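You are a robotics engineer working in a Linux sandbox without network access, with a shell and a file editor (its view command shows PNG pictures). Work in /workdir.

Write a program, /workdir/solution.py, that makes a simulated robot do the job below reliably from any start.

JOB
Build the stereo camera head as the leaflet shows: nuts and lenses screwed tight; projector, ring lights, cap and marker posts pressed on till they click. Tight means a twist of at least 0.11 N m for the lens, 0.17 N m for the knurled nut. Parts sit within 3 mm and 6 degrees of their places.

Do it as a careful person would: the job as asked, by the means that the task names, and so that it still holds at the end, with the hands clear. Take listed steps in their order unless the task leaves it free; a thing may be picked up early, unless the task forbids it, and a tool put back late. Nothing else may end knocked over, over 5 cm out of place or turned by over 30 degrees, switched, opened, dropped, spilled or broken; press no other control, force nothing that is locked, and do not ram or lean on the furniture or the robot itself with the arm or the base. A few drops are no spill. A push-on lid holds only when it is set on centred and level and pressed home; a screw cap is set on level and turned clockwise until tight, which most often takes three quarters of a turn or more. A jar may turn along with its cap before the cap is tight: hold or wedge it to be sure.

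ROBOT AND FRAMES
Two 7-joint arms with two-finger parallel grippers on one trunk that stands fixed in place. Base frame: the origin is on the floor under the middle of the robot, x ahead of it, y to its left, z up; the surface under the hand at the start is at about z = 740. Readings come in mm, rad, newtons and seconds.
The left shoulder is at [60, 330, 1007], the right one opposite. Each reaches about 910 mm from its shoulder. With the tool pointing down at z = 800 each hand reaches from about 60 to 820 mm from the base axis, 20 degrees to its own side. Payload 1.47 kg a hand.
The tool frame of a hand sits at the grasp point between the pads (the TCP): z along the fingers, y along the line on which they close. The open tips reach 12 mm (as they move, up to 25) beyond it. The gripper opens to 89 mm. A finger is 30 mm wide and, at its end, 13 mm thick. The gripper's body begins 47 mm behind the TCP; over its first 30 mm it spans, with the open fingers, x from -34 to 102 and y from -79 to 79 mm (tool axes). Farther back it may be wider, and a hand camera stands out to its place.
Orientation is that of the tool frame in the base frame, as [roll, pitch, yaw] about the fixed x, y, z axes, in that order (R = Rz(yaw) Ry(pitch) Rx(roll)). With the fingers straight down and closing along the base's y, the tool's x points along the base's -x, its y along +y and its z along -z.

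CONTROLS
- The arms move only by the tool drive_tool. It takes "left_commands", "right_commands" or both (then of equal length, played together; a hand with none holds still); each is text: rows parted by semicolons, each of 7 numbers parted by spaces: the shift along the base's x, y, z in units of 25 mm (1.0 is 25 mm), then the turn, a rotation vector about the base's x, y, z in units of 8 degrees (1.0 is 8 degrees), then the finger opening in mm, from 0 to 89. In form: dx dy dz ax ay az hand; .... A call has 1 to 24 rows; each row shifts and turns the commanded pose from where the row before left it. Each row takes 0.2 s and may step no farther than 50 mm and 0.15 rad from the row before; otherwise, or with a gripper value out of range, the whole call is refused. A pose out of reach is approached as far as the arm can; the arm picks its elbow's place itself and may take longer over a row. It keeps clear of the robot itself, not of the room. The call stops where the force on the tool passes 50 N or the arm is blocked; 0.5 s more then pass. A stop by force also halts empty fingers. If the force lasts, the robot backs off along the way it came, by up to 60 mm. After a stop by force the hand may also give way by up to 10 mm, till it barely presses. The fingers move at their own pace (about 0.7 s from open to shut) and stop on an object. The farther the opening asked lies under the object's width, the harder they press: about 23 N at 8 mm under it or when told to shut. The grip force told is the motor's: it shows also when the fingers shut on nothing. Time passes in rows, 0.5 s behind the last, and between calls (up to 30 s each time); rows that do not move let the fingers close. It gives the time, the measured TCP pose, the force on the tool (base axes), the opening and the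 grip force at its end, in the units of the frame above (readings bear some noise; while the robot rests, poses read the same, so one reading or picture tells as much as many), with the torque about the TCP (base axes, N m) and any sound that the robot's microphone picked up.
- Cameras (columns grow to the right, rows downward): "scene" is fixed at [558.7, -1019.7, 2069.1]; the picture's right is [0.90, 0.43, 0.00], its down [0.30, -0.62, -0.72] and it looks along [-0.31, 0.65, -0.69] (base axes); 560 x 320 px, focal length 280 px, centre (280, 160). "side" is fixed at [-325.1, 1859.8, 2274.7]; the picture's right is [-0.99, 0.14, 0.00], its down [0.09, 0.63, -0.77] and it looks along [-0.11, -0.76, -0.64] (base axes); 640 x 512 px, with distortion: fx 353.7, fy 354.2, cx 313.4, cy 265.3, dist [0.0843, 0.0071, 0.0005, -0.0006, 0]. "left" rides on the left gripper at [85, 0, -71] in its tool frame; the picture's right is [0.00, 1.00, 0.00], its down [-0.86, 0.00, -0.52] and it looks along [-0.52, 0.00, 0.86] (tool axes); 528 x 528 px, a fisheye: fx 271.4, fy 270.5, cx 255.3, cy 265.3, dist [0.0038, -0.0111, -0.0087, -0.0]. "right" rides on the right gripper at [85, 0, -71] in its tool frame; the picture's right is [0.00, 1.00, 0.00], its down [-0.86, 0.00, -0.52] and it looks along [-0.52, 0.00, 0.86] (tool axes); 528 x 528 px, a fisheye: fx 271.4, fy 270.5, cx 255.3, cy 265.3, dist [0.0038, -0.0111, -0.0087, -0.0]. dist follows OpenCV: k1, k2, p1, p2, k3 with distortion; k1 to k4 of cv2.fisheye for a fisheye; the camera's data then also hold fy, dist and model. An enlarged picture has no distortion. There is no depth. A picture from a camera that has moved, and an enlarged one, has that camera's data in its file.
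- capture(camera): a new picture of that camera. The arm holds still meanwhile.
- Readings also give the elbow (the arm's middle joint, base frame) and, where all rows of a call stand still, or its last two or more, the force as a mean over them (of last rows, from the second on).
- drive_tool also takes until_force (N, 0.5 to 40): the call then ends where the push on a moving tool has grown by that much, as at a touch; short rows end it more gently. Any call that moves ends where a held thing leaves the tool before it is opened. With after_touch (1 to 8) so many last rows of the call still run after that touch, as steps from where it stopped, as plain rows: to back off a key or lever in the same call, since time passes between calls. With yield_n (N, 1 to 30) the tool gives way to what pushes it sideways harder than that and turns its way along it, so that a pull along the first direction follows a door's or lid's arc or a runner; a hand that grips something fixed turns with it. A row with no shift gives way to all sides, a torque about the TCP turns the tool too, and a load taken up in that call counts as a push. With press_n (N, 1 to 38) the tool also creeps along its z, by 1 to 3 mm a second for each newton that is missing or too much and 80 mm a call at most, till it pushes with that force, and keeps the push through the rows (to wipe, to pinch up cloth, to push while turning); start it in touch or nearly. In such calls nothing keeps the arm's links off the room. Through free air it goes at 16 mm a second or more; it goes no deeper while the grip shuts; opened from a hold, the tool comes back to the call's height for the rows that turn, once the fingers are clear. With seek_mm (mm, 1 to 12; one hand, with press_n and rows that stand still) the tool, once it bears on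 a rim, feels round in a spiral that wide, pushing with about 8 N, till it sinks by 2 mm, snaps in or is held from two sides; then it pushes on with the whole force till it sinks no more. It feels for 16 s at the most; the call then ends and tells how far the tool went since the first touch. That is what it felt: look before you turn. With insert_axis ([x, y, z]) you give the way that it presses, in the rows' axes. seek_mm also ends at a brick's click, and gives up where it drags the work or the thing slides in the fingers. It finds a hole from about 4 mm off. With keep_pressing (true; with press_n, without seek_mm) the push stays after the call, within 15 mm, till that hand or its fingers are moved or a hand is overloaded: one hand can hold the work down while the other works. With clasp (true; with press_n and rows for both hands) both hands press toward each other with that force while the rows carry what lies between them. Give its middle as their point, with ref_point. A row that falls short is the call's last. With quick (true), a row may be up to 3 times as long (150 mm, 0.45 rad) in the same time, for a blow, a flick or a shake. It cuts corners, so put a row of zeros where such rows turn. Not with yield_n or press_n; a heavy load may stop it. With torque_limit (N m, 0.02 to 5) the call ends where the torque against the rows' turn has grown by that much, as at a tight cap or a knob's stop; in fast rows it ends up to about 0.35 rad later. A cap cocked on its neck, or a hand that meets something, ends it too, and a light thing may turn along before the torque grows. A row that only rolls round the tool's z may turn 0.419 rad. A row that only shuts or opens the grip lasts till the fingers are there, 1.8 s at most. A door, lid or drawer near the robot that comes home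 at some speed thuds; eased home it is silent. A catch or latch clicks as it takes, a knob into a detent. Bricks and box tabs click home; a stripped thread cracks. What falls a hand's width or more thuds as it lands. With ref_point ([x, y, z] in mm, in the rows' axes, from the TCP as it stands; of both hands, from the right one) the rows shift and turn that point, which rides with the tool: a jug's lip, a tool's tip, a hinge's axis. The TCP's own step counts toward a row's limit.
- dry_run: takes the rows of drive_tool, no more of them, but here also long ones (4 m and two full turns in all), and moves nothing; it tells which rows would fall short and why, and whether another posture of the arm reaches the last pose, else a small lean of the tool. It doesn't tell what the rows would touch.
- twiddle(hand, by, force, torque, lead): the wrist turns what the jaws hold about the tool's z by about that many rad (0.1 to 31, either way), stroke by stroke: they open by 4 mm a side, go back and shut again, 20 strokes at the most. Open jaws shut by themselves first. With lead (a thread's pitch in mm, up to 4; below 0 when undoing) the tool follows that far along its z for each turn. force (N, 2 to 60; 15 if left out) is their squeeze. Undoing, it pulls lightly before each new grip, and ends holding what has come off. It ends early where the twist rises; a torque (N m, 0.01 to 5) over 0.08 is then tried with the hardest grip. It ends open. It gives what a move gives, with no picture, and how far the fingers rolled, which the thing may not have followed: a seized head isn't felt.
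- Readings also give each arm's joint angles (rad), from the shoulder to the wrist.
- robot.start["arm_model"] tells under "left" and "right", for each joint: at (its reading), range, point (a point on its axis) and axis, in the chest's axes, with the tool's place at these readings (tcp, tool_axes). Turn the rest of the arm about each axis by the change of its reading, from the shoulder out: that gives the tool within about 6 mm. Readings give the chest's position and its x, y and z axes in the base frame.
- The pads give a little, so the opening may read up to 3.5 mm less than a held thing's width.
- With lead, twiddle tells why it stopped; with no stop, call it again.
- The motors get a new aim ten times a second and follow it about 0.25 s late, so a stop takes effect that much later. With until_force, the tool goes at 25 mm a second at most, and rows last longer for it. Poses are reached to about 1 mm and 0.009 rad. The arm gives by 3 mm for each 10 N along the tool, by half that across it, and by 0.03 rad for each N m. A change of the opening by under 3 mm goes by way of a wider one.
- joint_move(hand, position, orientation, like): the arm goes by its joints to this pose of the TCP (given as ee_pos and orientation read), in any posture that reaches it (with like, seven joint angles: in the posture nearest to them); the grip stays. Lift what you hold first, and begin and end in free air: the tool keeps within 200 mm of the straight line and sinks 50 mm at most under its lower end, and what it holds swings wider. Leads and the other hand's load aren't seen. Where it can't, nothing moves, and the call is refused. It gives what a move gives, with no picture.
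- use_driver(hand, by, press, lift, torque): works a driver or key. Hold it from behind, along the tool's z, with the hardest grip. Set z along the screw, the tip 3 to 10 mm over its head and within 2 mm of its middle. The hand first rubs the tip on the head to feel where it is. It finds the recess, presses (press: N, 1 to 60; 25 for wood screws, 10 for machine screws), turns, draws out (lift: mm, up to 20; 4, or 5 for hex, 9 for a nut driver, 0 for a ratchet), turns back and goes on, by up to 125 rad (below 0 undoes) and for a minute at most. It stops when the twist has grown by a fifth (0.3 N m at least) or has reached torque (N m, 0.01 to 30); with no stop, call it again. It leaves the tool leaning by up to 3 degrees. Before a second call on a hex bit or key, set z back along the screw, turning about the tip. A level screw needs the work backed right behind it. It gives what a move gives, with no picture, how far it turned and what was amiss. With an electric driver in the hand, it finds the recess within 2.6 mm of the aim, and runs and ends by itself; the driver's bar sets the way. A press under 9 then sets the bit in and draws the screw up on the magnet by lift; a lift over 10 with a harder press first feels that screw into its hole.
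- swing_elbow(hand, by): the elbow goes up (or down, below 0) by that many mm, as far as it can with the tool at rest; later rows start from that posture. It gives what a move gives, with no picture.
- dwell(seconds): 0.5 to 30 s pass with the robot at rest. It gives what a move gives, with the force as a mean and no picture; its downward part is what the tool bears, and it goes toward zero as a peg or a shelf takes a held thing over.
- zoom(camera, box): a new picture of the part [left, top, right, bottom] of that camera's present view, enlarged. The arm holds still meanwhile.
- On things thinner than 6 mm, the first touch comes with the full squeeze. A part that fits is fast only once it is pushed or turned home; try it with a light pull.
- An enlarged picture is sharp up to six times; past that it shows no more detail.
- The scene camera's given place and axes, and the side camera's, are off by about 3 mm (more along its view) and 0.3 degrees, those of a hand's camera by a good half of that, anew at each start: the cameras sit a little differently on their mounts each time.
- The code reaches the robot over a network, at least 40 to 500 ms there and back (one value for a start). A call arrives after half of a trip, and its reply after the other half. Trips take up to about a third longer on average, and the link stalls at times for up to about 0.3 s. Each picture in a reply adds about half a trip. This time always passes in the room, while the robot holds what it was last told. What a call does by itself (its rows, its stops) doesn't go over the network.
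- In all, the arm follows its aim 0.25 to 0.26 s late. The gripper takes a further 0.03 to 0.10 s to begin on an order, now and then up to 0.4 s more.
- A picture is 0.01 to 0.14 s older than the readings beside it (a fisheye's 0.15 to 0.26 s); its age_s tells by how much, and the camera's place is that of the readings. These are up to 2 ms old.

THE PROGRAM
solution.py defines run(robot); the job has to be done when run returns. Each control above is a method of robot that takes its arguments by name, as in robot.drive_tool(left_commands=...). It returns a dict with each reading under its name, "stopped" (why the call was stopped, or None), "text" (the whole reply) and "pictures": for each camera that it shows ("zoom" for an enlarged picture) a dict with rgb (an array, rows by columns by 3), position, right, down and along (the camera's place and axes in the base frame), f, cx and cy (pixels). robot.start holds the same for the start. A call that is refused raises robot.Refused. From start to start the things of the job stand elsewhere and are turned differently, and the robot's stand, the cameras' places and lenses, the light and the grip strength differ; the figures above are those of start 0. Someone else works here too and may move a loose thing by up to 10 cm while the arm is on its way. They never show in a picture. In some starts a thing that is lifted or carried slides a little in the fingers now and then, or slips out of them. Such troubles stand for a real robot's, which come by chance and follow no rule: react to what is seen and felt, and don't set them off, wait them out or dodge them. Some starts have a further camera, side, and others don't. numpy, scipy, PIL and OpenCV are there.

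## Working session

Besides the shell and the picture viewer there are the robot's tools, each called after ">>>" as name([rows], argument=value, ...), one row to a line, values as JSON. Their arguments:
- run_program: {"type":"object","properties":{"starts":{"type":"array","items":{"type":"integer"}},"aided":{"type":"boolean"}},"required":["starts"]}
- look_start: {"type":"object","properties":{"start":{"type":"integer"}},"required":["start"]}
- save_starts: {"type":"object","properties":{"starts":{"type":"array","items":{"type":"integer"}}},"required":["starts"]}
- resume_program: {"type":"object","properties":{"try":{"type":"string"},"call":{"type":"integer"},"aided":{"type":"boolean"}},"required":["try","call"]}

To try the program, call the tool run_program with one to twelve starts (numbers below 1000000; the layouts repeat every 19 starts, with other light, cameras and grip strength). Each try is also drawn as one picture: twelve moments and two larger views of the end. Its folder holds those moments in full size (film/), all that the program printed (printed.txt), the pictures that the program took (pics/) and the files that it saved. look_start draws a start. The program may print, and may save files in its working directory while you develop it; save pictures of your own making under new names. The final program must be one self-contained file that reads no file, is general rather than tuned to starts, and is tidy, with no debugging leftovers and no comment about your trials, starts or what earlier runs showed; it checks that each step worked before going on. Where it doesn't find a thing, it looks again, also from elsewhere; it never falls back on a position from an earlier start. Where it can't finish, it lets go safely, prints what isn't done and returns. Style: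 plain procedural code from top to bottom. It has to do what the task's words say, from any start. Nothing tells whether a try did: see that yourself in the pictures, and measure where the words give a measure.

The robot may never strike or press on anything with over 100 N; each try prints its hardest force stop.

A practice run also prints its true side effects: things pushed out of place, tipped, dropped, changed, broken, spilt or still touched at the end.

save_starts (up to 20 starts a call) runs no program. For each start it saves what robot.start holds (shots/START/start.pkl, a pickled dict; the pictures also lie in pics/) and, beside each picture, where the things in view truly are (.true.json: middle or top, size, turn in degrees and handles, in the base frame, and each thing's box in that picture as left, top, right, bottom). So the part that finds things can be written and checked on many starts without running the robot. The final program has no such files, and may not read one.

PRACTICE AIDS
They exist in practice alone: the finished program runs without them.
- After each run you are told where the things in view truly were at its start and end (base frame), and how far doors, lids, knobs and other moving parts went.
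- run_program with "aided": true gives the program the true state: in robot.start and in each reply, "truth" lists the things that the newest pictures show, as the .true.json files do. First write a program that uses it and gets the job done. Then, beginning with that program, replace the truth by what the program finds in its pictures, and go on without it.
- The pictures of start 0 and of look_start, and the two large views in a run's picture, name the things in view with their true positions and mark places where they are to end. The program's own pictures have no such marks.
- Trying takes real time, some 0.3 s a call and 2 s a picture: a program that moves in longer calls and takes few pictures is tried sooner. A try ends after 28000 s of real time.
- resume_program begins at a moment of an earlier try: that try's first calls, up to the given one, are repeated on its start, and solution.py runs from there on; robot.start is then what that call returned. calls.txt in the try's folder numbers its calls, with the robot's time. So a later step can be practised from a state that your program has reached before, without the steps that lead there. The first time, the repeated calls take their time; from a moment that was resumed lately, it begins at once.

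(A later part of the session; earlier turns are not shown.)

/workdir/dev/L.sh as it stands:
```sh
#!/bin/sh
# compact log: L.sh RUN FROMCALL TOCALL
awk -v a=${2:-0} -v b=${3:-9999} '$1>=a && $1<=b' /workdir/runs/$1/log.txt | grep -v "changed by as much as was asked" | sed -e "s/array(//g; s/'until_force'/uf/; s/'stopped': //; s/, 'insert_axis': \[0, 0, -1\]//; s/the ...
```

View /workdir/runs/026_start154/film.png

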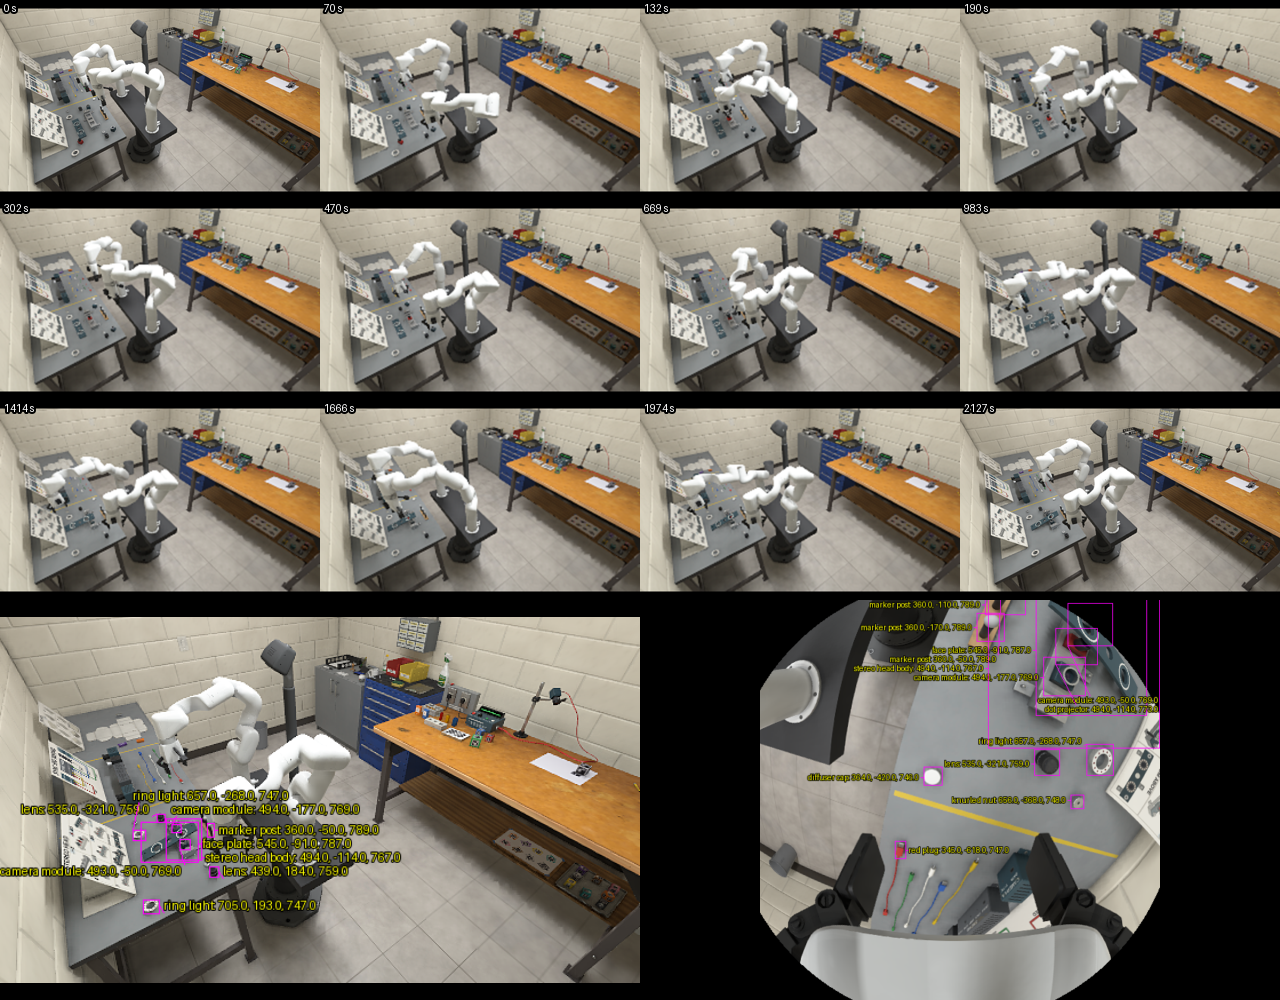

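```bash
cd /workdir; cat > dev/M.sh <<'E'
#!/bin/sh
/workdir/dev/L.sh "$@" | grep -v " rel \| body 0\| seat \|  thing 0\| thing 0\| load 0\|inspect\|entered True\|pushed True\|the force on\|twidd\| stock \|it sank and\|raked \[0. 0. 0\|parked\|snap\|tight True\|torque_limit" | sed -e 's/np.float64//g'
E
chmod +x dev/M.sh; dev/M.sh 026_start157 0 9999 210 | cut -c1-210
```

```text
 0 0 wanted range(0, 6)
 3 12 == projector (0, 0)
 15 24 leaflet [([757.2, -24. ]), 8)]
 30 84 cameras [[ 1. , 1.5, 0.1, 0. , -0. , -0. ]), [ 1.2, -0.9, -2.7, -0. , -0.1, -0. ])]
 30 84 plan ('left', 1, (90.0, 0.0, 0.0, 1.0), 'tilt', 0, 0, 'at', [450.1, 379.1, 740. ]), 'yaw', 155, '->', 90, 52, 52)
 43 131 DROP projector [484. 154. 803.3]
 43 131 !! back off the projector was dropped on purpose score 0.8 [([402.0, 176.0, 765.0], 0)]
 64 183 examined projector 0.76 [402.6 176.9 765. ] tilt 0 E [-0.6 -0.9 -0. ] yaw 133.0 tilt 0 cpu 13
 71 211 examined lens 0.65 [360.4 208.5 756.7] tilt 91 E [-0.4 -0.5 -0.7] yaw -72.0 tilt 91 cpu 8
 71 211 plan None
 71 211 plan ('right', 93, (90.0, 54.0, 0.0, 0.65), 'tilt', 0, 0, 'at', [402.6, 176.9, 740. ]), 'yaw', -47, '->', -90, 43, 52)
 87 254 set down [ 655.3 -109.2 739.8] 0
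 93 266 examined projector 0.71 [ 655.5 -109.3 765. ] tilt 0 E [-0.5 0.3 -0. ] yaw 91.0 tilt 0 cpu 6
 93 266 plan ('right', 7, (90.0, 0.0, 0.0, 1.0), 'tilt', 0, 0, 'at', [ 655.5, -109.3, 740. ]), 'yaw', -88, '->', -90, 52, 52)
 111 299 == camera module (0, -64)
 111 299 plan ('right', 4, (0.0, 0.0, 0.0, 1.0), 'tilt', 0, 0, 'at', [ 347.3, -288. , 740. ]), 'yaw', -115, '->', -90, 52, 52)
 122 320 DROP camera module [453.9 -60.3 803.7]
 122 320 !! back off the camera module was dropped on purpose score 0.88 [([700.0, 353.0, 761.0], 0), ([418.0, -108.0, 761.0], 0)]
 143 364 examined camera module 0.68 [ 418. -108.4 761. ] tilt 0 E [ 0. 0.4 -0. ] yaw 121.0 tilt 0 cpu 5
 150 384 hunt lens [ 259. 559. -295. 5.] [(0.71, [400, -183, 756], 90), (0.42, [419, -104, 761], 16), (0.4, [419, -111, 764], 170), (0.39, [420, -111, 765], 7), (0.34, [424, -113, 761], 159)] truth [([360.0, 20
 157 408 examined lens 0.62 [ 399.5 -182.8 756.4] tilt 90 E [-0.5 -0.2 -0.4] yaw 166.0 tilt 90 cpu 5
 165 430 hunt lens [229. 529. 63. 363.] [(0.63, [360, 208, 756], 90), (0.63, [360, 208, 756], 90), (0.4, [363, 208, 760], 32), (0.38, [362, 203, 761], 74), (0.32, [361, 206, 764], 147)] truth [([360.0, 208.0, 7
 172 453 examined lens 0.68 [360.4 208.5 756. ] tilt 91 E [-0.4 -0.5 0. ] yaw -72.0 tilt 91 cpu 12
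 172 453 plan ('right', 5, (0.0, 0.0, 0.0, 1.0), 'tilt', 0, 0, 'at', [ 418. , -108.4, 740. ]), 'yaw', -58, '->', -90, 52, 52)
 192 499 == camera module (0, 64)
 192 499 plan ('left', 1, (0.0, 0.0, 0.0, 1.0), 'tilt', 0, 0, 'at', [698.8, 353.9, 740. ]), 'yaw', 156, '->', 90, 52, 52)
 204 523 DROP camera module [495.4 153.8 804.8]
 204 523 !! back off the camera module was dropped on purpose score 0.8 [([492.0, 150.0, 783.0], 0), ([495.0, 27.0, 769.0], 0)]
 221 563 on seat? False
 227 574 hunt camera module [345. 645. 4. 304.] [(0.57, [492, 151, 783], 0), (0.32, [627, 269, 758], 117), (0.3, [497, 156, 771], 155), (0.29, [618, 266, 758], 176), (0.28, [497, 156, 780], 99)] truth [([492.0,
 234 607 examined camera module 0.67 [492.6 150.7 783.6] tilt 0 E [-0.6 -0.7 -0.6] yaw -178.0 tilt 0 cpu 10
 241 633 hunt lens [ 254. 554. -314. -14.] [(0.7, [400, -183, 756], 89), (0.52, [521, -14, 819], 64), (0.38, [525, -18, 806], 68), (0.32, [403, -193, 754], 127), (0.3, [406, -184, 759], 61)] truth [([360.0, 208
 248 655 examined lens 0.59 [ 399.6 -183.1 756.8] tilt 89 E [-0.6 0.1 -0.8] yaw 166.0 tilt 90 cpu 7
 255 678 hunt lens [229. 529. 63. 363.] [(0.64, [360, 208, 755], 90), (0.64, [360, 208, 755], 90), (0.41, [362, 203, 760], 74), (0.34, [361, 206, 764], 148), (0.34, [364, 207, 764], 28)] truth [([360.0, 208.0, 
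 262 702 examined lens 0.71 [360.3 208.5 756.1] tilt 91 E [-0.3 -0.5 -0.1] yaw -72.0 tilt 91 cpu 9
 263 702 !! back off the camera module is not where it was put score 0.33 [([492.0, 150.0, 783.0], 0), ([495.0, 27.0, 769.0], 0)]
 280 762 on seat? False
 286 773 hunt camera module [342. 642. 8. 308.] [(0.58, [493, 151, 783], 0), (0.3, [619, 267, 758], 175), (0.29, [495, 150, 774], 156), (0.27, [493, 155, 772], 157), (0.26, [619, 238, 761], 125)] truth [([492.0
 293 807 examined camera module 0.57 [492.4 150.7 783.5] tilt 1 E [-0.4 -0.7 -0.5] yaw -178.0 tilt 0 cpu 11
 301 838 hunt lens [ 254. 554. -314. -14.] [(0.73, [399, -183, 756], 89), (0.52, [521, -16, 819], 65), (0.4, [525, -17, 807], 68), (0.31, [406, -184, 757], 60), (0.29, [407, -188, 766], 95)] truth [([360.0, 208
 308 862 examined lens 0.65 [ 399.6 -182.9 756.4] tilt 90 E [-0.6 -0.1 -0.4] yaw 166.0 tilt 90 cpu 8
 315 885 hunt lens [229. 529. 63. 363.] [(0.63, [360, 208, 756], 90), (0.63, [360, 208, 756], 90), (0.43, [493, 149, 786], 174), (0.38, [362, 203, 761], 74), (0.36, [487, 152, 791], 175)] truth [([360.0, 208.0,
 322 910 examined lens 0.68 [360.4 208.3 756.8] tilt 90 E [-0.4 -0.3 -0.8] yaw -72.0 tilt 91 cpu 12
 322 910 plan ('left', 9, (0.0, 0.0, 0.0, 1.0), 'tilt', 1, 0, 'at', [492.2, 150.5, 762.5]), 'yaw', -178, '->', 90, 52, 52)
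 332 936 drive {} {'the held thing left the tool'} [492.8, 150.6, 835.0] F [-0.7, 0.1, -1.3] gap 26.1
 333 938 !! back off the camera module slipped out of the fingers score 0.81 [([499.0, 160.0, 779.0], 41), ([495.0, 27.0, 769.0], 0)]
 351 980 on seat? False
 357 991 hunt camera module [343. 643. 1. 301.] [(0.66, [499, 160, 780], 41), (0.65, [499, 160, 780], 41), (0.36, [618, 266, 758], 176), (0.35, [500, 158, 777], 117), (0.35, [505, 162, 777], 29)] truth [([499.0
 364 1020 examined camera module 0.63 [499.1 160.1 780.5] tilt 41 E [-0.1 -0.1 -1.5] yaw 169.0 tilt 41 cpu 9
 372 1046 hunt lens [ 254. 554. -314. -14.] [(0.7, [399, -183, 756], 89), (0.52, [521, -15, 819], 65), (0.35, [525, -18, 805], 68), (0.3, [406, -184, 758], 60), (0.28, [398, -192, 751], 175)] truth [([360.0, 20
 379 1068 examined lens 0.7 [ 399.4 -182.9 756.2] tilt 90 E [-0.4 -0.1 -0.2] yaw 166.0 tilt 90 cpu 7
 386 1091 hunt lens [229. 529. 63. 363.] [(0.61, [360, 208, 756], 90), (0.61, [360, 208, 756], 90), (0.36, [362, 208, 762], 29), (0.36, [362, 203, 761], 73), (0.34, [489, 60, 806], 10)] truth [([360.0, 208.0, 7
 393 1114 examined lens 0.65 [360.5 208.4 756.2] tilt 91 E [-0.5 -0.4 -0.2] yaw -72.0 tilt 91 cpu 9
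 393 1114 plan ('left', 74, (0.0, -30.0, 0.0, 0.3), 'tilt', 41, 0, 'at', [488.8, 150.9, 764.7]), 'yaw', 80, '->', 135, 52, 52)
 407 1151 set down [534.4 290.9 739.8] 0
 413 1162 examined camera module 0.69 [535. 291. 761.] tilt 0 E [-0. -1. -0.] yaw -135.0 tilt 0 cpu 4
 413 1162 plan ('left', 9, (0.0, 0.0, 0.0, 1.0), 'tilt', 0, 0, 'at', [535., 291., 740.]), 'yaw', 136, '->', 90, 52, 52)
 431 1193 == face plate (0, 0)
 431 1193 plan ('left', 1, (90.0, 0.0, 0.0, 1.0), 'tilt', 0, 0, 'at', [622.1, 177.1, 740. ]), 'yaw', 84, '->', 90, 74, 74)
 443 1211 DROP face plate [559.6 90.3 818. ]
 443 1211 !! back off the face plate was dropped on purpose score 0.81 [([586.0, 129.0, 748.0], 8)]
 463 1250 examined face plate 0.91 [585.8 129. 748.4] tilt 8 E [ 0.2 0. -0.4] yaw -91.0 tilt 8 cpu 1
 471 1269 hunt lens [ 254. 554. -314. -14.] [(0.72, [400, -183, 756], 90), (0.34, [515, -16, 797], 60), (0.33, [513, -23, 801], 62), (0.32, [551, -13, 793], 2), (0.32, [556, -11, 786], 94)] truth [([360.0, 208.
 478 1290 examined lens 0.7 [ 399.3 -182.9 756.2] tilt 90 E [-0.3 -0.1 -0.2] yaw 166.0 tilt 90 cpu 6
 485 1312 hunt lens [229. 529. 63. 363.] [(0.62, [360, 208, 756], 90), (0.62, [360, 208, 756], 90), (0.54, [497, 154, 771], 175), (0.44, [494, 157, 771], 7), (0.39, [360, 203, 762], 75)] truth [([360.0, 208.0, 
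 492 1333 examined lens 0.7 [360.4 208.3 756.4] tilt 91 E [-0.4 -0.3 -0.4] yaw -72.0 tilt 91 cpu 7
 492 1333 plan ('left', 19, (90.0, 0.0, 0.0, 0.65), 'tilt', 8, 0, 'at', [585.2, 129. , 744.4]), 'yaw', 89, '->', 90, 74, 74)
 510 1370 == nut (8, -120.3)
 510 1370 plan ('right', 3, (0.0, 0.0, 0.0, 1.0), 'tilt', 0, 0, 'at', [ 445.2, -200.9, 740. ]), 'yaw', -180, '->', -90, 41, 41)
 522 1394 DROP nut [498.3 -44.2 807.9]
 522 1394 !! back off the nut was dropped on purpose score 0.77 [([469.0, 302.0, 748.0], 0), ([493.0, -66.0, 748.0], 0)]
 542 1432 examined nut 0.77 [493. -65.8 748.5] tilt 0 E [ 0. -0.2 -0.5] yaw -65.0 tilt 0 cpu 6
 549 1452 hunt lens [ 254. 554. -314. -14.] [(0.66, [399, -183, 756], 90), (0.33, [401, -182, 762], 29), (0.29, [398, -192, 751], 178), (0.28, [402, -180, 764], 6), (0.25, [394, -185, 764], 63)] truth [([360.0,
 556 1473 examined lens 0.64 [ 399.2 -182.9 755.5] tilt 89 E [-0.2 -0.1 0.5] yaw 166.0 tilt 90 cpu 3
 564 1493 hunt lens [229. 529. 63. 363.] [(0.72, [496, 154, 771], 176), (0.61, [360, 208, 756], 90), (0.61, [360, 208, 756], 90), (0.45, [486, 65, 826], 29), (0.44, [504, 155, 772], 26)] truth [([360.0, 208.0, 
 571 1516 examined lens 0.64 [495. 154.9 772.4] tilt 179 E [-135. 53.1 -16.4] yaw -72.0 tilt 91 cpu 5
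 571 1516 plan ('right', 8, (0.0, 0.0, 0.0, 1.0), 'tilt', 0, 0, 'at', [493. , -65.8, 740. ]), 'yaw', -89, '->', -90, 37, 41)
 578 1535 !! back off the nut is not where it was score 0.51 [([469.0, 302.0, 748.0], 0), ([493.0, -66.0, 748.0], 0)]
 599 1572 hunt lens [ 254. 554. -314. -14.] [(0.7, [400, -183, 756], 90), (0.34, [401, -182, 763], 28), (0.29, [398, -192, 750], 175), (0.28, [495, -63, 769], 50), (0.25, [404, -174, 751], 173)] truth [([360.0,
 606 1593 examined lens 0.7 [ 399.5 -182.9 756.5] tilt 90 E [-0.5 -0.1 -0.5] yaw 166.0 tilt 90 cpu 3
 613 1612 hunt lens [345. 645. 5. 305.] [(0.8, [496, 28, 772], 178), (0.69, [360, 208, 756], 91), (0.51, [359, 207, 758], 94), (0.4, [503, 29, 775], 155), (0.39, [496, 30, 773], 5)] truth [([360.0, 208.0, 756.0
 620 1634 examined lens 0.66 [495.2 26.5 772.6] tilt 178 E [-135.2 181.5 -16.6] yaw -72.0 tilt 91 cpu 6
 620 1634 plan ('left', 15, (0.0, 0.0, 0.0, 1.0), 'tilt', 0, 0, 'at', [492.1, -65.3, 740. ]), 'yaw', 90, '->', 90, 37, 41)
 639 1666 plan ('right', 4, (0.0, 0.0, 0.0, 1.0), 'tilt', 0, 0, 'at', [503.6, -29. , 792.6]), 'yaw', -119, '->', -90, 41, 41)
 666 1752 == nut (8, 120.3)
 666 1752 plan ('left', 1, (0.0, 0.0, 0.0, 1.0), 'tilt', 0, 0, 'at', [468.3, 302.7, 740. ]), 'yaw', 150, '->', 121, 41, 41)
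 678 1774 DROP nut [501.5 208.4 814.6]
 678 1774 !! back off the nut was dropped on purpose score 0.67 [([492.0, 241.0, 748.0], 0), ([503.0, -31.0, 795.0], 0)]
 698 1813 examined nut 0.76 [492.1 241.1 748.5] tilt 0 E [-0.1 -0.1 -0.5] yaw 178.0 tilt 0 cpu 6
 706 1835 hunt lens [ 254. 554. -314. -14.] [(0.72, [399, -183, 756], 89), (0.36, [401, -182, 763], 29), (0.3, [508, -32, 784], 167), (0.29, [488, -17, 830], 61), (0.29, [490, -22, 829], 68)] truth [([360.0, 20
 713 1857 examined lens 0.7 [ 399.4 -182.9 756.1] tilt 89 E [-0.4 -0.1 -0.1] yaw 166.0 tilt 90 cpu 3
 720 1876 hunt lens [ 345. 645. -123. 177.] [(0.74, [497, 25, 772], 175), (0.72, [495, 27, 771], 177), (0.38, [501, 19, 780], 155), (0.33, [503, 32, 778], 152), (0.33, [496, 155, 769], 7)] truth [([360.0, 208.0
 727 1898 examined lens 0.66 [495.3 25.8 772.5] tilt 179 E [-135.3 182.2 -16.5] yaw -72.0 tilt 91 cpu 6
 727 1898 plan ('left', 21, (0.0, 0.0, -7.0, 1.0), 'tilt', 0, 0, 'at', [492.1, 241.1, 740. ]), 'yaw', 90, '->', 120, 37, 41)
 732 1913 !! back off the nut is not where it was score 0.37 [([492.0, 241.0, 748.0], 0), ([503.0, -31.0, 795.0], 0)]
 754 1952 hunt lens [ 254. 554. -314. -14.] [(0.71, [400, -183, 756], 89), (0.39, [509, -32, 784], 165), (0.36, [503, -31, 784], 3), (0.35, [401, -182, 763], 29), (0.28, [491, -20, 834], 22)] truth [([360.0, 20
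 761 1973 examined lens 0.66 [ 399.5 -183. 755.8] tilt 90 E [-0.5 0. 0.2] yaw 166.0 tilt 90 cpu 3
 769 1994 hunt lens [ 346. 646. -124. 176.] [(0.38, [499, 153, 773], 9), (0.36, [505, 28, 775], 28), (0.36, [499, 23, 778], 171), (0.33, [494, 21, 777], 8), (0.33, [496, 147, 780], 170)] truth [([360.0, 208.0, 
 776 2016 examined lens 0.58 [496.8 155.9 773.5] tilt 171 E [-136.8 52.1 -17.5] yaw -72.0 tilt 91 cpu 6
 776 2016 plan ('left', 30, (0.0, 0.0, -7.0, 0.65), 'tilt', 0, 0, 'at', [491.4, 241.9, 740. ]), 'yaw', 90, '->', 120, 37, 41)
 781 2032 !! back off the nut is not where it was score 0.4 [([492.0, 241.0, 748.0], 0), ([503.0, -31.0, 795.0], 0)]
 802 2070 hunt lens [ 254. 554. -314. -14.] [(0.66, [400, -183, 756], 91), (0.33, [401, -182, 763], 28), (0.32, [504, -29, 785], 7), (0.3, [489, -17, 832], 64), (0.29, [493, -19, 823], 67)] truth [([360.0, 208.
 809 2091 examined lens 0.61 [ 399.4 -183.3 756.2] tilt 89 E [-0.4 0.3 -0.2] yaw 166.0 tilt 90 cpu 3
 816 2109 hunt lens [345. 645. 3. 303.] [(0.81, [495, 26, 772], 177), (0.69, [360, 208, 756], 91), (0.69, [360, 208, 756], 91), (0.42, [503, 20, 776], 147), (0.33, [505, 29, 775], 25)] truth [([360.0, 208.0, 75
 823 2131 examined lens 0.66 [495.7 25.7 772.7] tilt 179 E [-135.7 182.3 -16.7] yaw -72.0 tilt 91 cpu 7
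 823 2131 plan ('left', 35, (0.0, 7.0, -7.0, 1.0), 'tilt', 0, 0, 'at', [491.2, 241.9, 740. ]), 'yaw', 90, '->', 90, 37, 37)
 843 2166 plan ('left', 2, (0.0, 0.0, 0.0, 1.0), 'tilt', 0, 0, 'at', [502.6, 210.4, 791.8]), 'yaw', 120, '->', 106, 41, 41)
 869 2248 == lens (0, -64)
 869 2248 plan ('right', 82, (0.0, -30.0, 11.0, 0.65), 'tilt', 89, 0, 'at', [ 404. , -164.3, 755.8]), 'yaw', -104, '->', -44, 48, 48)
 883 2305 set down [376.6 -91.8 740. ] 0
 890 2316 examined lens 0.81 [375.9 -92.2 759.5] tilt 0 E [ 0.1 0.2 -0.5] yaw -180.0 tilt 0 cpu 2
 890 2316 plan None
 890 2316 !! back off there is no way to get at the lens score 0.86 [([360.0, 208.0, 756.0], 91), ([376.0, -92.0, 759.0], 0)]
 908 2374 on seat? False
 914 2384 hunt lens [ 346. 646. -124. 176.] [(0.66, [496, 26, 772], 174), (0.64, [377, -92, 760], 1), (0.43, [376, -92, 765], 162), (0.41, [376, -92, 764], 178), (0.41, [376, -92, 764], 178)] truth [([360.0, 20
 921 2413 examined lens 0.64 [493.8 28.5 772.8] tilt 175 E [-117.8 -120.5 -13.8] yaw -180.0 tilt 0 cpu 11
 921 2413 plan None
 925 2455 dragged [494.8 27.1 792.2] [450.7 35.9 792.2] [([360.0, 208.0, 756.0], 91), ([376.0, -92.0, 759.0], 0)]
 931 2466 examined lens 0.15 [465.3 23.5 814.4] tilt 91 E [ -89.3 -115.5 -55.4] yaw -180.0 tilt 0 cpu 6
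 931 2466 !! back off the lens is not where it was put score 0.19 [([360.0, 208.0, 756.0], 91), ([376.0, -92.0, 759.0], 0)]
 951 2520 on seat? False
 957 2530 hunt lens [ 301. 601. -114. 186.] [(0.77, [377, -92, 761], 0), (0.62, [493, 29, 772], 173), (0.45, [496, 153, 773], 7), (0.44, [493, 149, 778], 175), (0.41, [502, 24, 780], 150)] truth [([360.0, 208.0
 965 2562 examined lens 0.35 [377. -93.2 763.1] tilt 174 E [-1. 1.2 -4.1] yaw -180.0 tilt 0 cpu 12
 972 2591 examined lens 0.6 [494.8 27.1 772.8] tilt 178 E [-118.8 -119.1 -13.8] yaw -180.0 tilt 0 cpu 13
 972 2591 plan None
 976 2637 dragged [494.4 27.7 792.3] [450.2 36.5 792.3] [([360.0, 208.0, 756.0], 91), ([376.0, -92.0, 759.0], 0)]
 982 2647 examined lens 0.21 [462.9 24. 816.4] tilt 72 E [ -86.9 -116. -57.4] yaw -180.0 tilt 0 cpu 10
 982 2647 !! back off the lens is not where it was put score 0.26 [([360.0, 208.0, 756.0], 91), ([376.0, -92.0, 759.0], 0)]
 999 2699 on seat? False
1005 2710 hunt lens [ 300. 600. -114. 186.] [(0.58, [494, 29, 771], 175), (0.49, [495, 25, 776], 176), (0.43, [503, 24, 778], 150), (0.4, [376, -92, 764], 179), (0.37, [504, 30, 775], 32)] truth [([360.0, 208.0
1012 2738 examined lens 0.65 [494.5 27.2 772.7] tilt 179 E [-118.5 -119.2 -13.7] yaw -180.0 tilt 0 cpu 14
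1012 2738 plan None
1012 2738 !! back off there is no way to get at the lens score 0.56 [([360.0, 208.0, 756.0], 91), ([376.0, -92.0, 759.0], 0)]
1032 2816 on seat? False
1038 2827 hunt lens [ 344. 644. -122. 178.] [(0.48, [377, -92, 764], 177), (0.45, [382, -87, 769], 3), (0.41, [377, -92, 765], 164), (0.39, [496, 26, 777], 177), (0.38, [376, -92, 763], 14)] truth [([360.0, 208
1046 2858 examined lens 0.7 [376. -92.3 759.5] tilt 0 E [-0. 0.3 -0.5] yaw -180.0 tilt 0 cpu 12
1046 2858 plan None
1046 2858 plan None
1046 2858 !! back off there is no way to get at the lens score 0.77 [([360.0, 208.0, 756.0], 91), ([376.0, -92.0, 759.0], 0)]
1063 2915 hunt lens [ 210 900 -560 560] [(0.77, [362, 209, 749], 89), (0.57, [644, -410, 754], 60), (0.52, [648, -443, 745], 61), (0.47, [359, 208, 749], 24), (0.45, [701, -401, 760], 24)] truth [([360.0, 208.0
1070 2956 examined lens 0.61 [360.7 208.4 756.6] tilt 91 E [-0.7 -0.4 -0.6] yaw -72.0 tilt 91 cpu 14
1070 2956 plan ('left', 199, (0.0, -105.0, 11.0, 0.65), 'tilt', 91, 90, 'at', [379.7, 212.9, 757. ]), 'yaw', -167, '->', 91, 44, 48)
1084 2999 set down [634.2 73.2 756. ] 90
1091 3010 examined lens 0.6 [636. 92.7 756.4] tilt 91 E [-0. -0.7 -0.4] yaw -176.0 tilt 91 cpu 5
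1091 3010 plan ('left', 63, (0.0, -37.5, 6.0, 1.0), 'tilt', 91, 0, 'at', [636. , 73.2, 756.9]), 'yaw', 90, '->', 91, 48, 48)
1105 3055 set down [593.7 132.3 740. ] 0
1112 3067 examined lens 0.75 [592.7 131.3 759.5] tilt 0 E [ 0.3 -0.3 -0.5] yaw 104.0 tilt 0 cpu 5
1112 3067 plan ('right', 6, (0.0, 0.0, 0.0, 1.0), 'tilt', 0, 0, 'at', [376.1, -91.5, 740. ]), 'yaw', -60, '->', -89, 48, 48)
1134 3106 plan ('left', 11, (0.0, 0.0, 0.0, 1.0), 'tilt', 0, 0, 'at', [495. , 26.4, 787. ]), 'yaw', 106, '->', 91, 48, 48)
1154 3172 == lens (0, 64)
1154 3172 plan ('left', 0, (0.0, 0.0, 0.0, 1.0), 'tilt', 0, 0, 'at', [592.7, 131.3, 740. ]), 'yaw', 111, '->', 105, 48, 48)
1175 3198 plan ('left', 0, (0.0, 0.0, 0.0, 1.0), 'tilt', 0, 0, 'at', [493.4, 156.9, 787.9]), 'yaw', 106, '->', 105, 48, 48)
1194 3250 == cap (0, 0)
1194 3250 plan ('right', 26, (0.0, 0.0, 0.0, 1.0), 'tilt', 0, 0, 'at', [ 484.9, -109.7, 740. ]), 'yaw', -105, '->', -90, 45, 36)
1217 3286 == ring light (0, -64)
1217 3286 plan ('right', 4, (0.0, 0.0, 0.0, 1.0), 'tilt', 0, 0, 'at', [ 565.9, -109.4, 740. ]), 'yaw', -105, '->', -90, 70, 70)
1237 3316 == ring light (0, 64)
1237 3316 plan ('left', 0, (0.0, 0.0, 0.0, 1.0), 'tilt', 0, 0, 'at', [402.4, 301.4, 740. ]), 'yaw', 120, '->', 105, 70, 70)
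1258 3347 == marker post (50, -30)
1258 3347 plan ('left', 1, (0.0, 0.0, 0.0, 1.0), 'tilt', 0, 0, 'at', [359.9, 31. , 748. ]), 'yaw', 90, '->', 105, 35, 35)
1277 3376 == marker post (-50, -110)
1277 3376 plan ('left', 3, (0.0, 0.0, 0.0, 1.0), 'tilt', 0, 0, 'at', [359.5, 91. , 748. ]), 'yaw', 90, '->', 90, 35, 35)
1287 3393 !! back off the marker post slipped out of the fingers score 0.76 [([360.0, 150.0, 789.0], 0), ([390.0, 109.0, 753.0], 97), ([543.0, 62.0, 789.0], 0)]
1288 3394 drive {} {'the held thing left the tool'} [360.1, 91.9, 881.0] F [-0.6, 0.4, 0.6] gap 8.9
1308 3433 hunt marker post [210. 510. -57. 243.] [(0.54, [389, 109, 757], 103), (0.54, [391, 110, 753], 99), (0.53, [391, 109, 753], 99), (0.53, [501, -28, 765], 64), (0.51, [391, 109, 754], 97)] truth [([360.0
1315 3462 examined marker post 0.55 [390.5 109.7 753. ] tilt 99 E [-0.5 -0.7 -0. ] yaw -94.0 tilt 97 cpu 12
1315 3462 plan None
1315 3462 plan ('right', 184, (0.0, -97.5, 0.0, 0.3), 'tilt', 99, 90, 'at', [350.6, 112. , 759.6]), 'yaw', -4, '->', -90, 35, 35)
1329 3515 set down [353.5 -47.4 749.5] 90
1335 3526 examined marker post 0.73 [354.3 -87.6 748.1] tilt 88 E [-0.3 -0.4 -0.1] yaw 178.0 tilt 88 cpu 5
1335 3526 plan ('left', 92, (0.0, 60.0, -11.0, 0.3), 'tilt', 88, 0, 'at', [355.1, -47.1, 747.1]), 'yaw', 89, '->', -165, 35, 35)
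1337 3547 drive {} {'left hand out of reach, approached as far as the arm can': 'row 15 (row 15: the arm would meet the other arm; short by 30.0 mm and'} [348.5, -90.4, 868.8] F [-0.9, 0.2, 0.4] gap 34.7
1340 3556 drive {} {'left hand out of reach, approached as far as the arm can': 'row 15 (row 15: the arm would meet the other arm; short by 29.0 mm and'} [350.3, -90.3, 869.3] F [-1.1, 0.1, -0.4] gap 34.7
1340 3556 !! back off the arm does not reach that far score 0.73 [([360.0, 150.0, 789.0], 0), ([354.0, -88.0, 748.0], 88), ([543.0, 62.0, 789.0], 0)]
1341 3557 drive {} {'left hand out of reach, approached as far as the arm can': 'row 1 (row 1: the arm would meet the other arm; short by 6.0 mm and 0.'} [349.5, -90.4, 871.7] F [0.1, -0.2, -0.5] gap 34.7
1361 3596 hunt marker post [ 205. 505. -197. 103.] [(0.63, [354, -88, 747], 90), (0.5, [355, -65, 747], 90), (0.42, [505, 51, 827], 94), (0.38, [460, 44, 832], 87), (0.33, [449, 85, 834], 44)] truth [([360.0, 1
1368 3622 examined marker post 0.7 [354.3 -87.8 748.3] tilt 88 E [-0.3 -0.2 -0.3] yaw 178.0 tilt 88 cpu 5
1368 3622 plan ('left', 97, (0.0, -52.5, 11.0, 0.3), 'tilt', 88, 0, 'at', [355.2, -47.4, 747.1]), 'yaw', -91, '->', 60, 35, 35)
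1372 3650 drive {} {'left hand out of reach, approached as far as the arm can': 'row 6 (row 6: the arm would meet the other arm; short by 15.0 mm and 0'} [350.3, -90.2, 869.3] F [0.5, 0.5, 0.5] gap 34.1
1377 3667 drive {} {'left hand out of reach, approached as far as the arm can': 'row 6 (row 6: the arm would meet the other arm; short by 15.0 mm and 0'} [350.7, -89.6, 870.5] F [0.4, 0.5, -0.4] gap 34.1
1377 3667 !! back off the arm does not reach that far score 0.71 [([360.0, 150.0, 789.0], 0), ([354.0, -88.0, 748.0], 88), ([543.0, 62.0, 789.0], 0)]
1378 3668 drive {} {'left hand out of reach, approached as far as the arm can': 'row 1 (row 1: the arm would meet the other arm; short by 6.0 mm and 0.'} [350.9, -89.3, 872.9] F [0.1, 0.2, -0.4] gap 34.1
1399 3714 hunt marker post [ 205. 505. -197. 103.] [(0.63, [354, -88, 748], 90), (0.49, [355, -65, 748], 90), (0.49, [355, -65, 748], 90), (0.37, [492, 27, 841], 37), (0.36, [491, 47, 837], 119)] truth [([360.0
1406 3742 examined marker post 0.71 [354.3 -87.8 748.3] tilt 89 E [-0.3 -0.2 -0.3] yaw 178.0 tilt 88 cpu 5
1406 3742 plan ('left', 96, (0.0, 52.5, -11.0, 0.3), 'tilt', 89, 0, 'at', [355.1, -47.3, 747.3]), 'yaw', 89, '->', -165, 35, 35)
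1408 3763 drive {} {'left hand out of reach, approached as far as the arm can': 'row 14 (row 14: the arm would meet the other arm; short by 19.0 mm and'} [350.1, -73.8, 868.5] F [0.4, 0.5, -0.1] gap 34.9
1411 3771 drive {} {'left hand out of reach, approached as far as the arm can': 'row 14 (row 14: the arm would meet the other arm; short by 20.0 mm and'} [351.1, -71.6, 868.7] F [-0.5, 0.1, 0.4] gap 34.9
1411 3771 !! back off the arm does not reach that far score 0.72 [([360.0, 150.0, 789.0], 0), ([354.0, -88.0, 748.0], 88), ([543.0, 62.0, 789.0], 0)]
1434 3821 hunt marker post [ 205. 505. -197. 103.] [(0.63, [354, -88, 748], 90), (0.48, [355, -65, 748], 90), (0.47, [506, 51, 827], 92), (0.43, [504, 50, 824], 84), (0.37, [502, 70, 796], 60)] truth [([360.0, 
1441 3850 examined marker post 0.72 [354.5 -87.6 748.2] tilt 88 E [-0.5 -0.4 -0.2] yaw 178.0 tilt 88 cpu 5
1441 3850 plan ('left', 106, (0.0, -52.5, 11.0, 0.3), 'tilt', 88, 0, 'at', [355.3, -47.1, 746.8]), 'yaw', -91, '->', 60, 35, 35)
1445 3877 drive {} {'left hand out of reach, approached as far as the arm can': 'row 6 (row 6: the arm would meet the other arm; short by 15.0 mm and 0'} [350.7, -90.8, 870.3] F [-0.8, -0.2, -0.1] gap 35.2
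1450 3894 drive {} {'left hand out of reach, approached as far as the arm can': 'row 6 (row 6: the arm would meet the other arm; short by 15.0 mm and 0'} [348.2, -89.9, 870.9] F [-0.7, -0.3, -0.4] gap 35.2
1450 3894 !! back off the arm does not reach that far score 0.72 [([360.0, 150.0, 789.0], 0), ([354.0, -88.0, 748.0], 88), ([543.0, 62.0, 789.0], 0)]
1451 3894 drive {} {'left hand out of reach, approached as far as the arm can': 'row 1 (row 1: the arm would meet the other arm; short by 6.0 mm and 0.'} [348.3, -90.5, 872.9] F [0.6, -0.5, -0.1] gap 35.2
1472 3940 hunt marker post [ 205. 505. -197. 103.] [(0.65, [354, -88, 747], 90), (0.51, [355, -65, 747], 90), (0.41, [495, 49, 832], 74), (0.4, [505, 51, 828], 94), (0.38, [460, 44, 833], 84)] truth [([360.0, 1
1479 3969 examined marker post 0.62 [354.5 -87.9 748.2] tilt 87 E [-0.5 -0.1 -0.2] yaw 178.0 tilt 88 cpu 5
1479 3969 plan ('right', 103, (0.0, 60.0, -11.0, 0.3), 'tilt', 87, 0, 'at', [354.9, -47.4, 746.3]), 'yaw', 89, '->', -75, 35, 35)
1499 4014 == marker post (-50, 100)
1499 4014 plan ('left', 0, (0.0, 0.0, 0.0, 1.0), 'tilt', 0, 0, 'at', [361. , 150.4, 748. ]), 'yaw', 105, '->', 105, 35, 35)
1521 4047 truth [('face plat', [493.0, 92.0, 782.0], -90.0, 0), ('camera mo', [493.0, 156.0, 769.0], -179.0, 0), ('camera mo', [493.0, 28.0, 769.0], 91.0, 0), ('dot proje', [493.0, 92.0, 773.0], 90.0, 0), ('dif
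1521 4047 end built 14 cpu 1263
```

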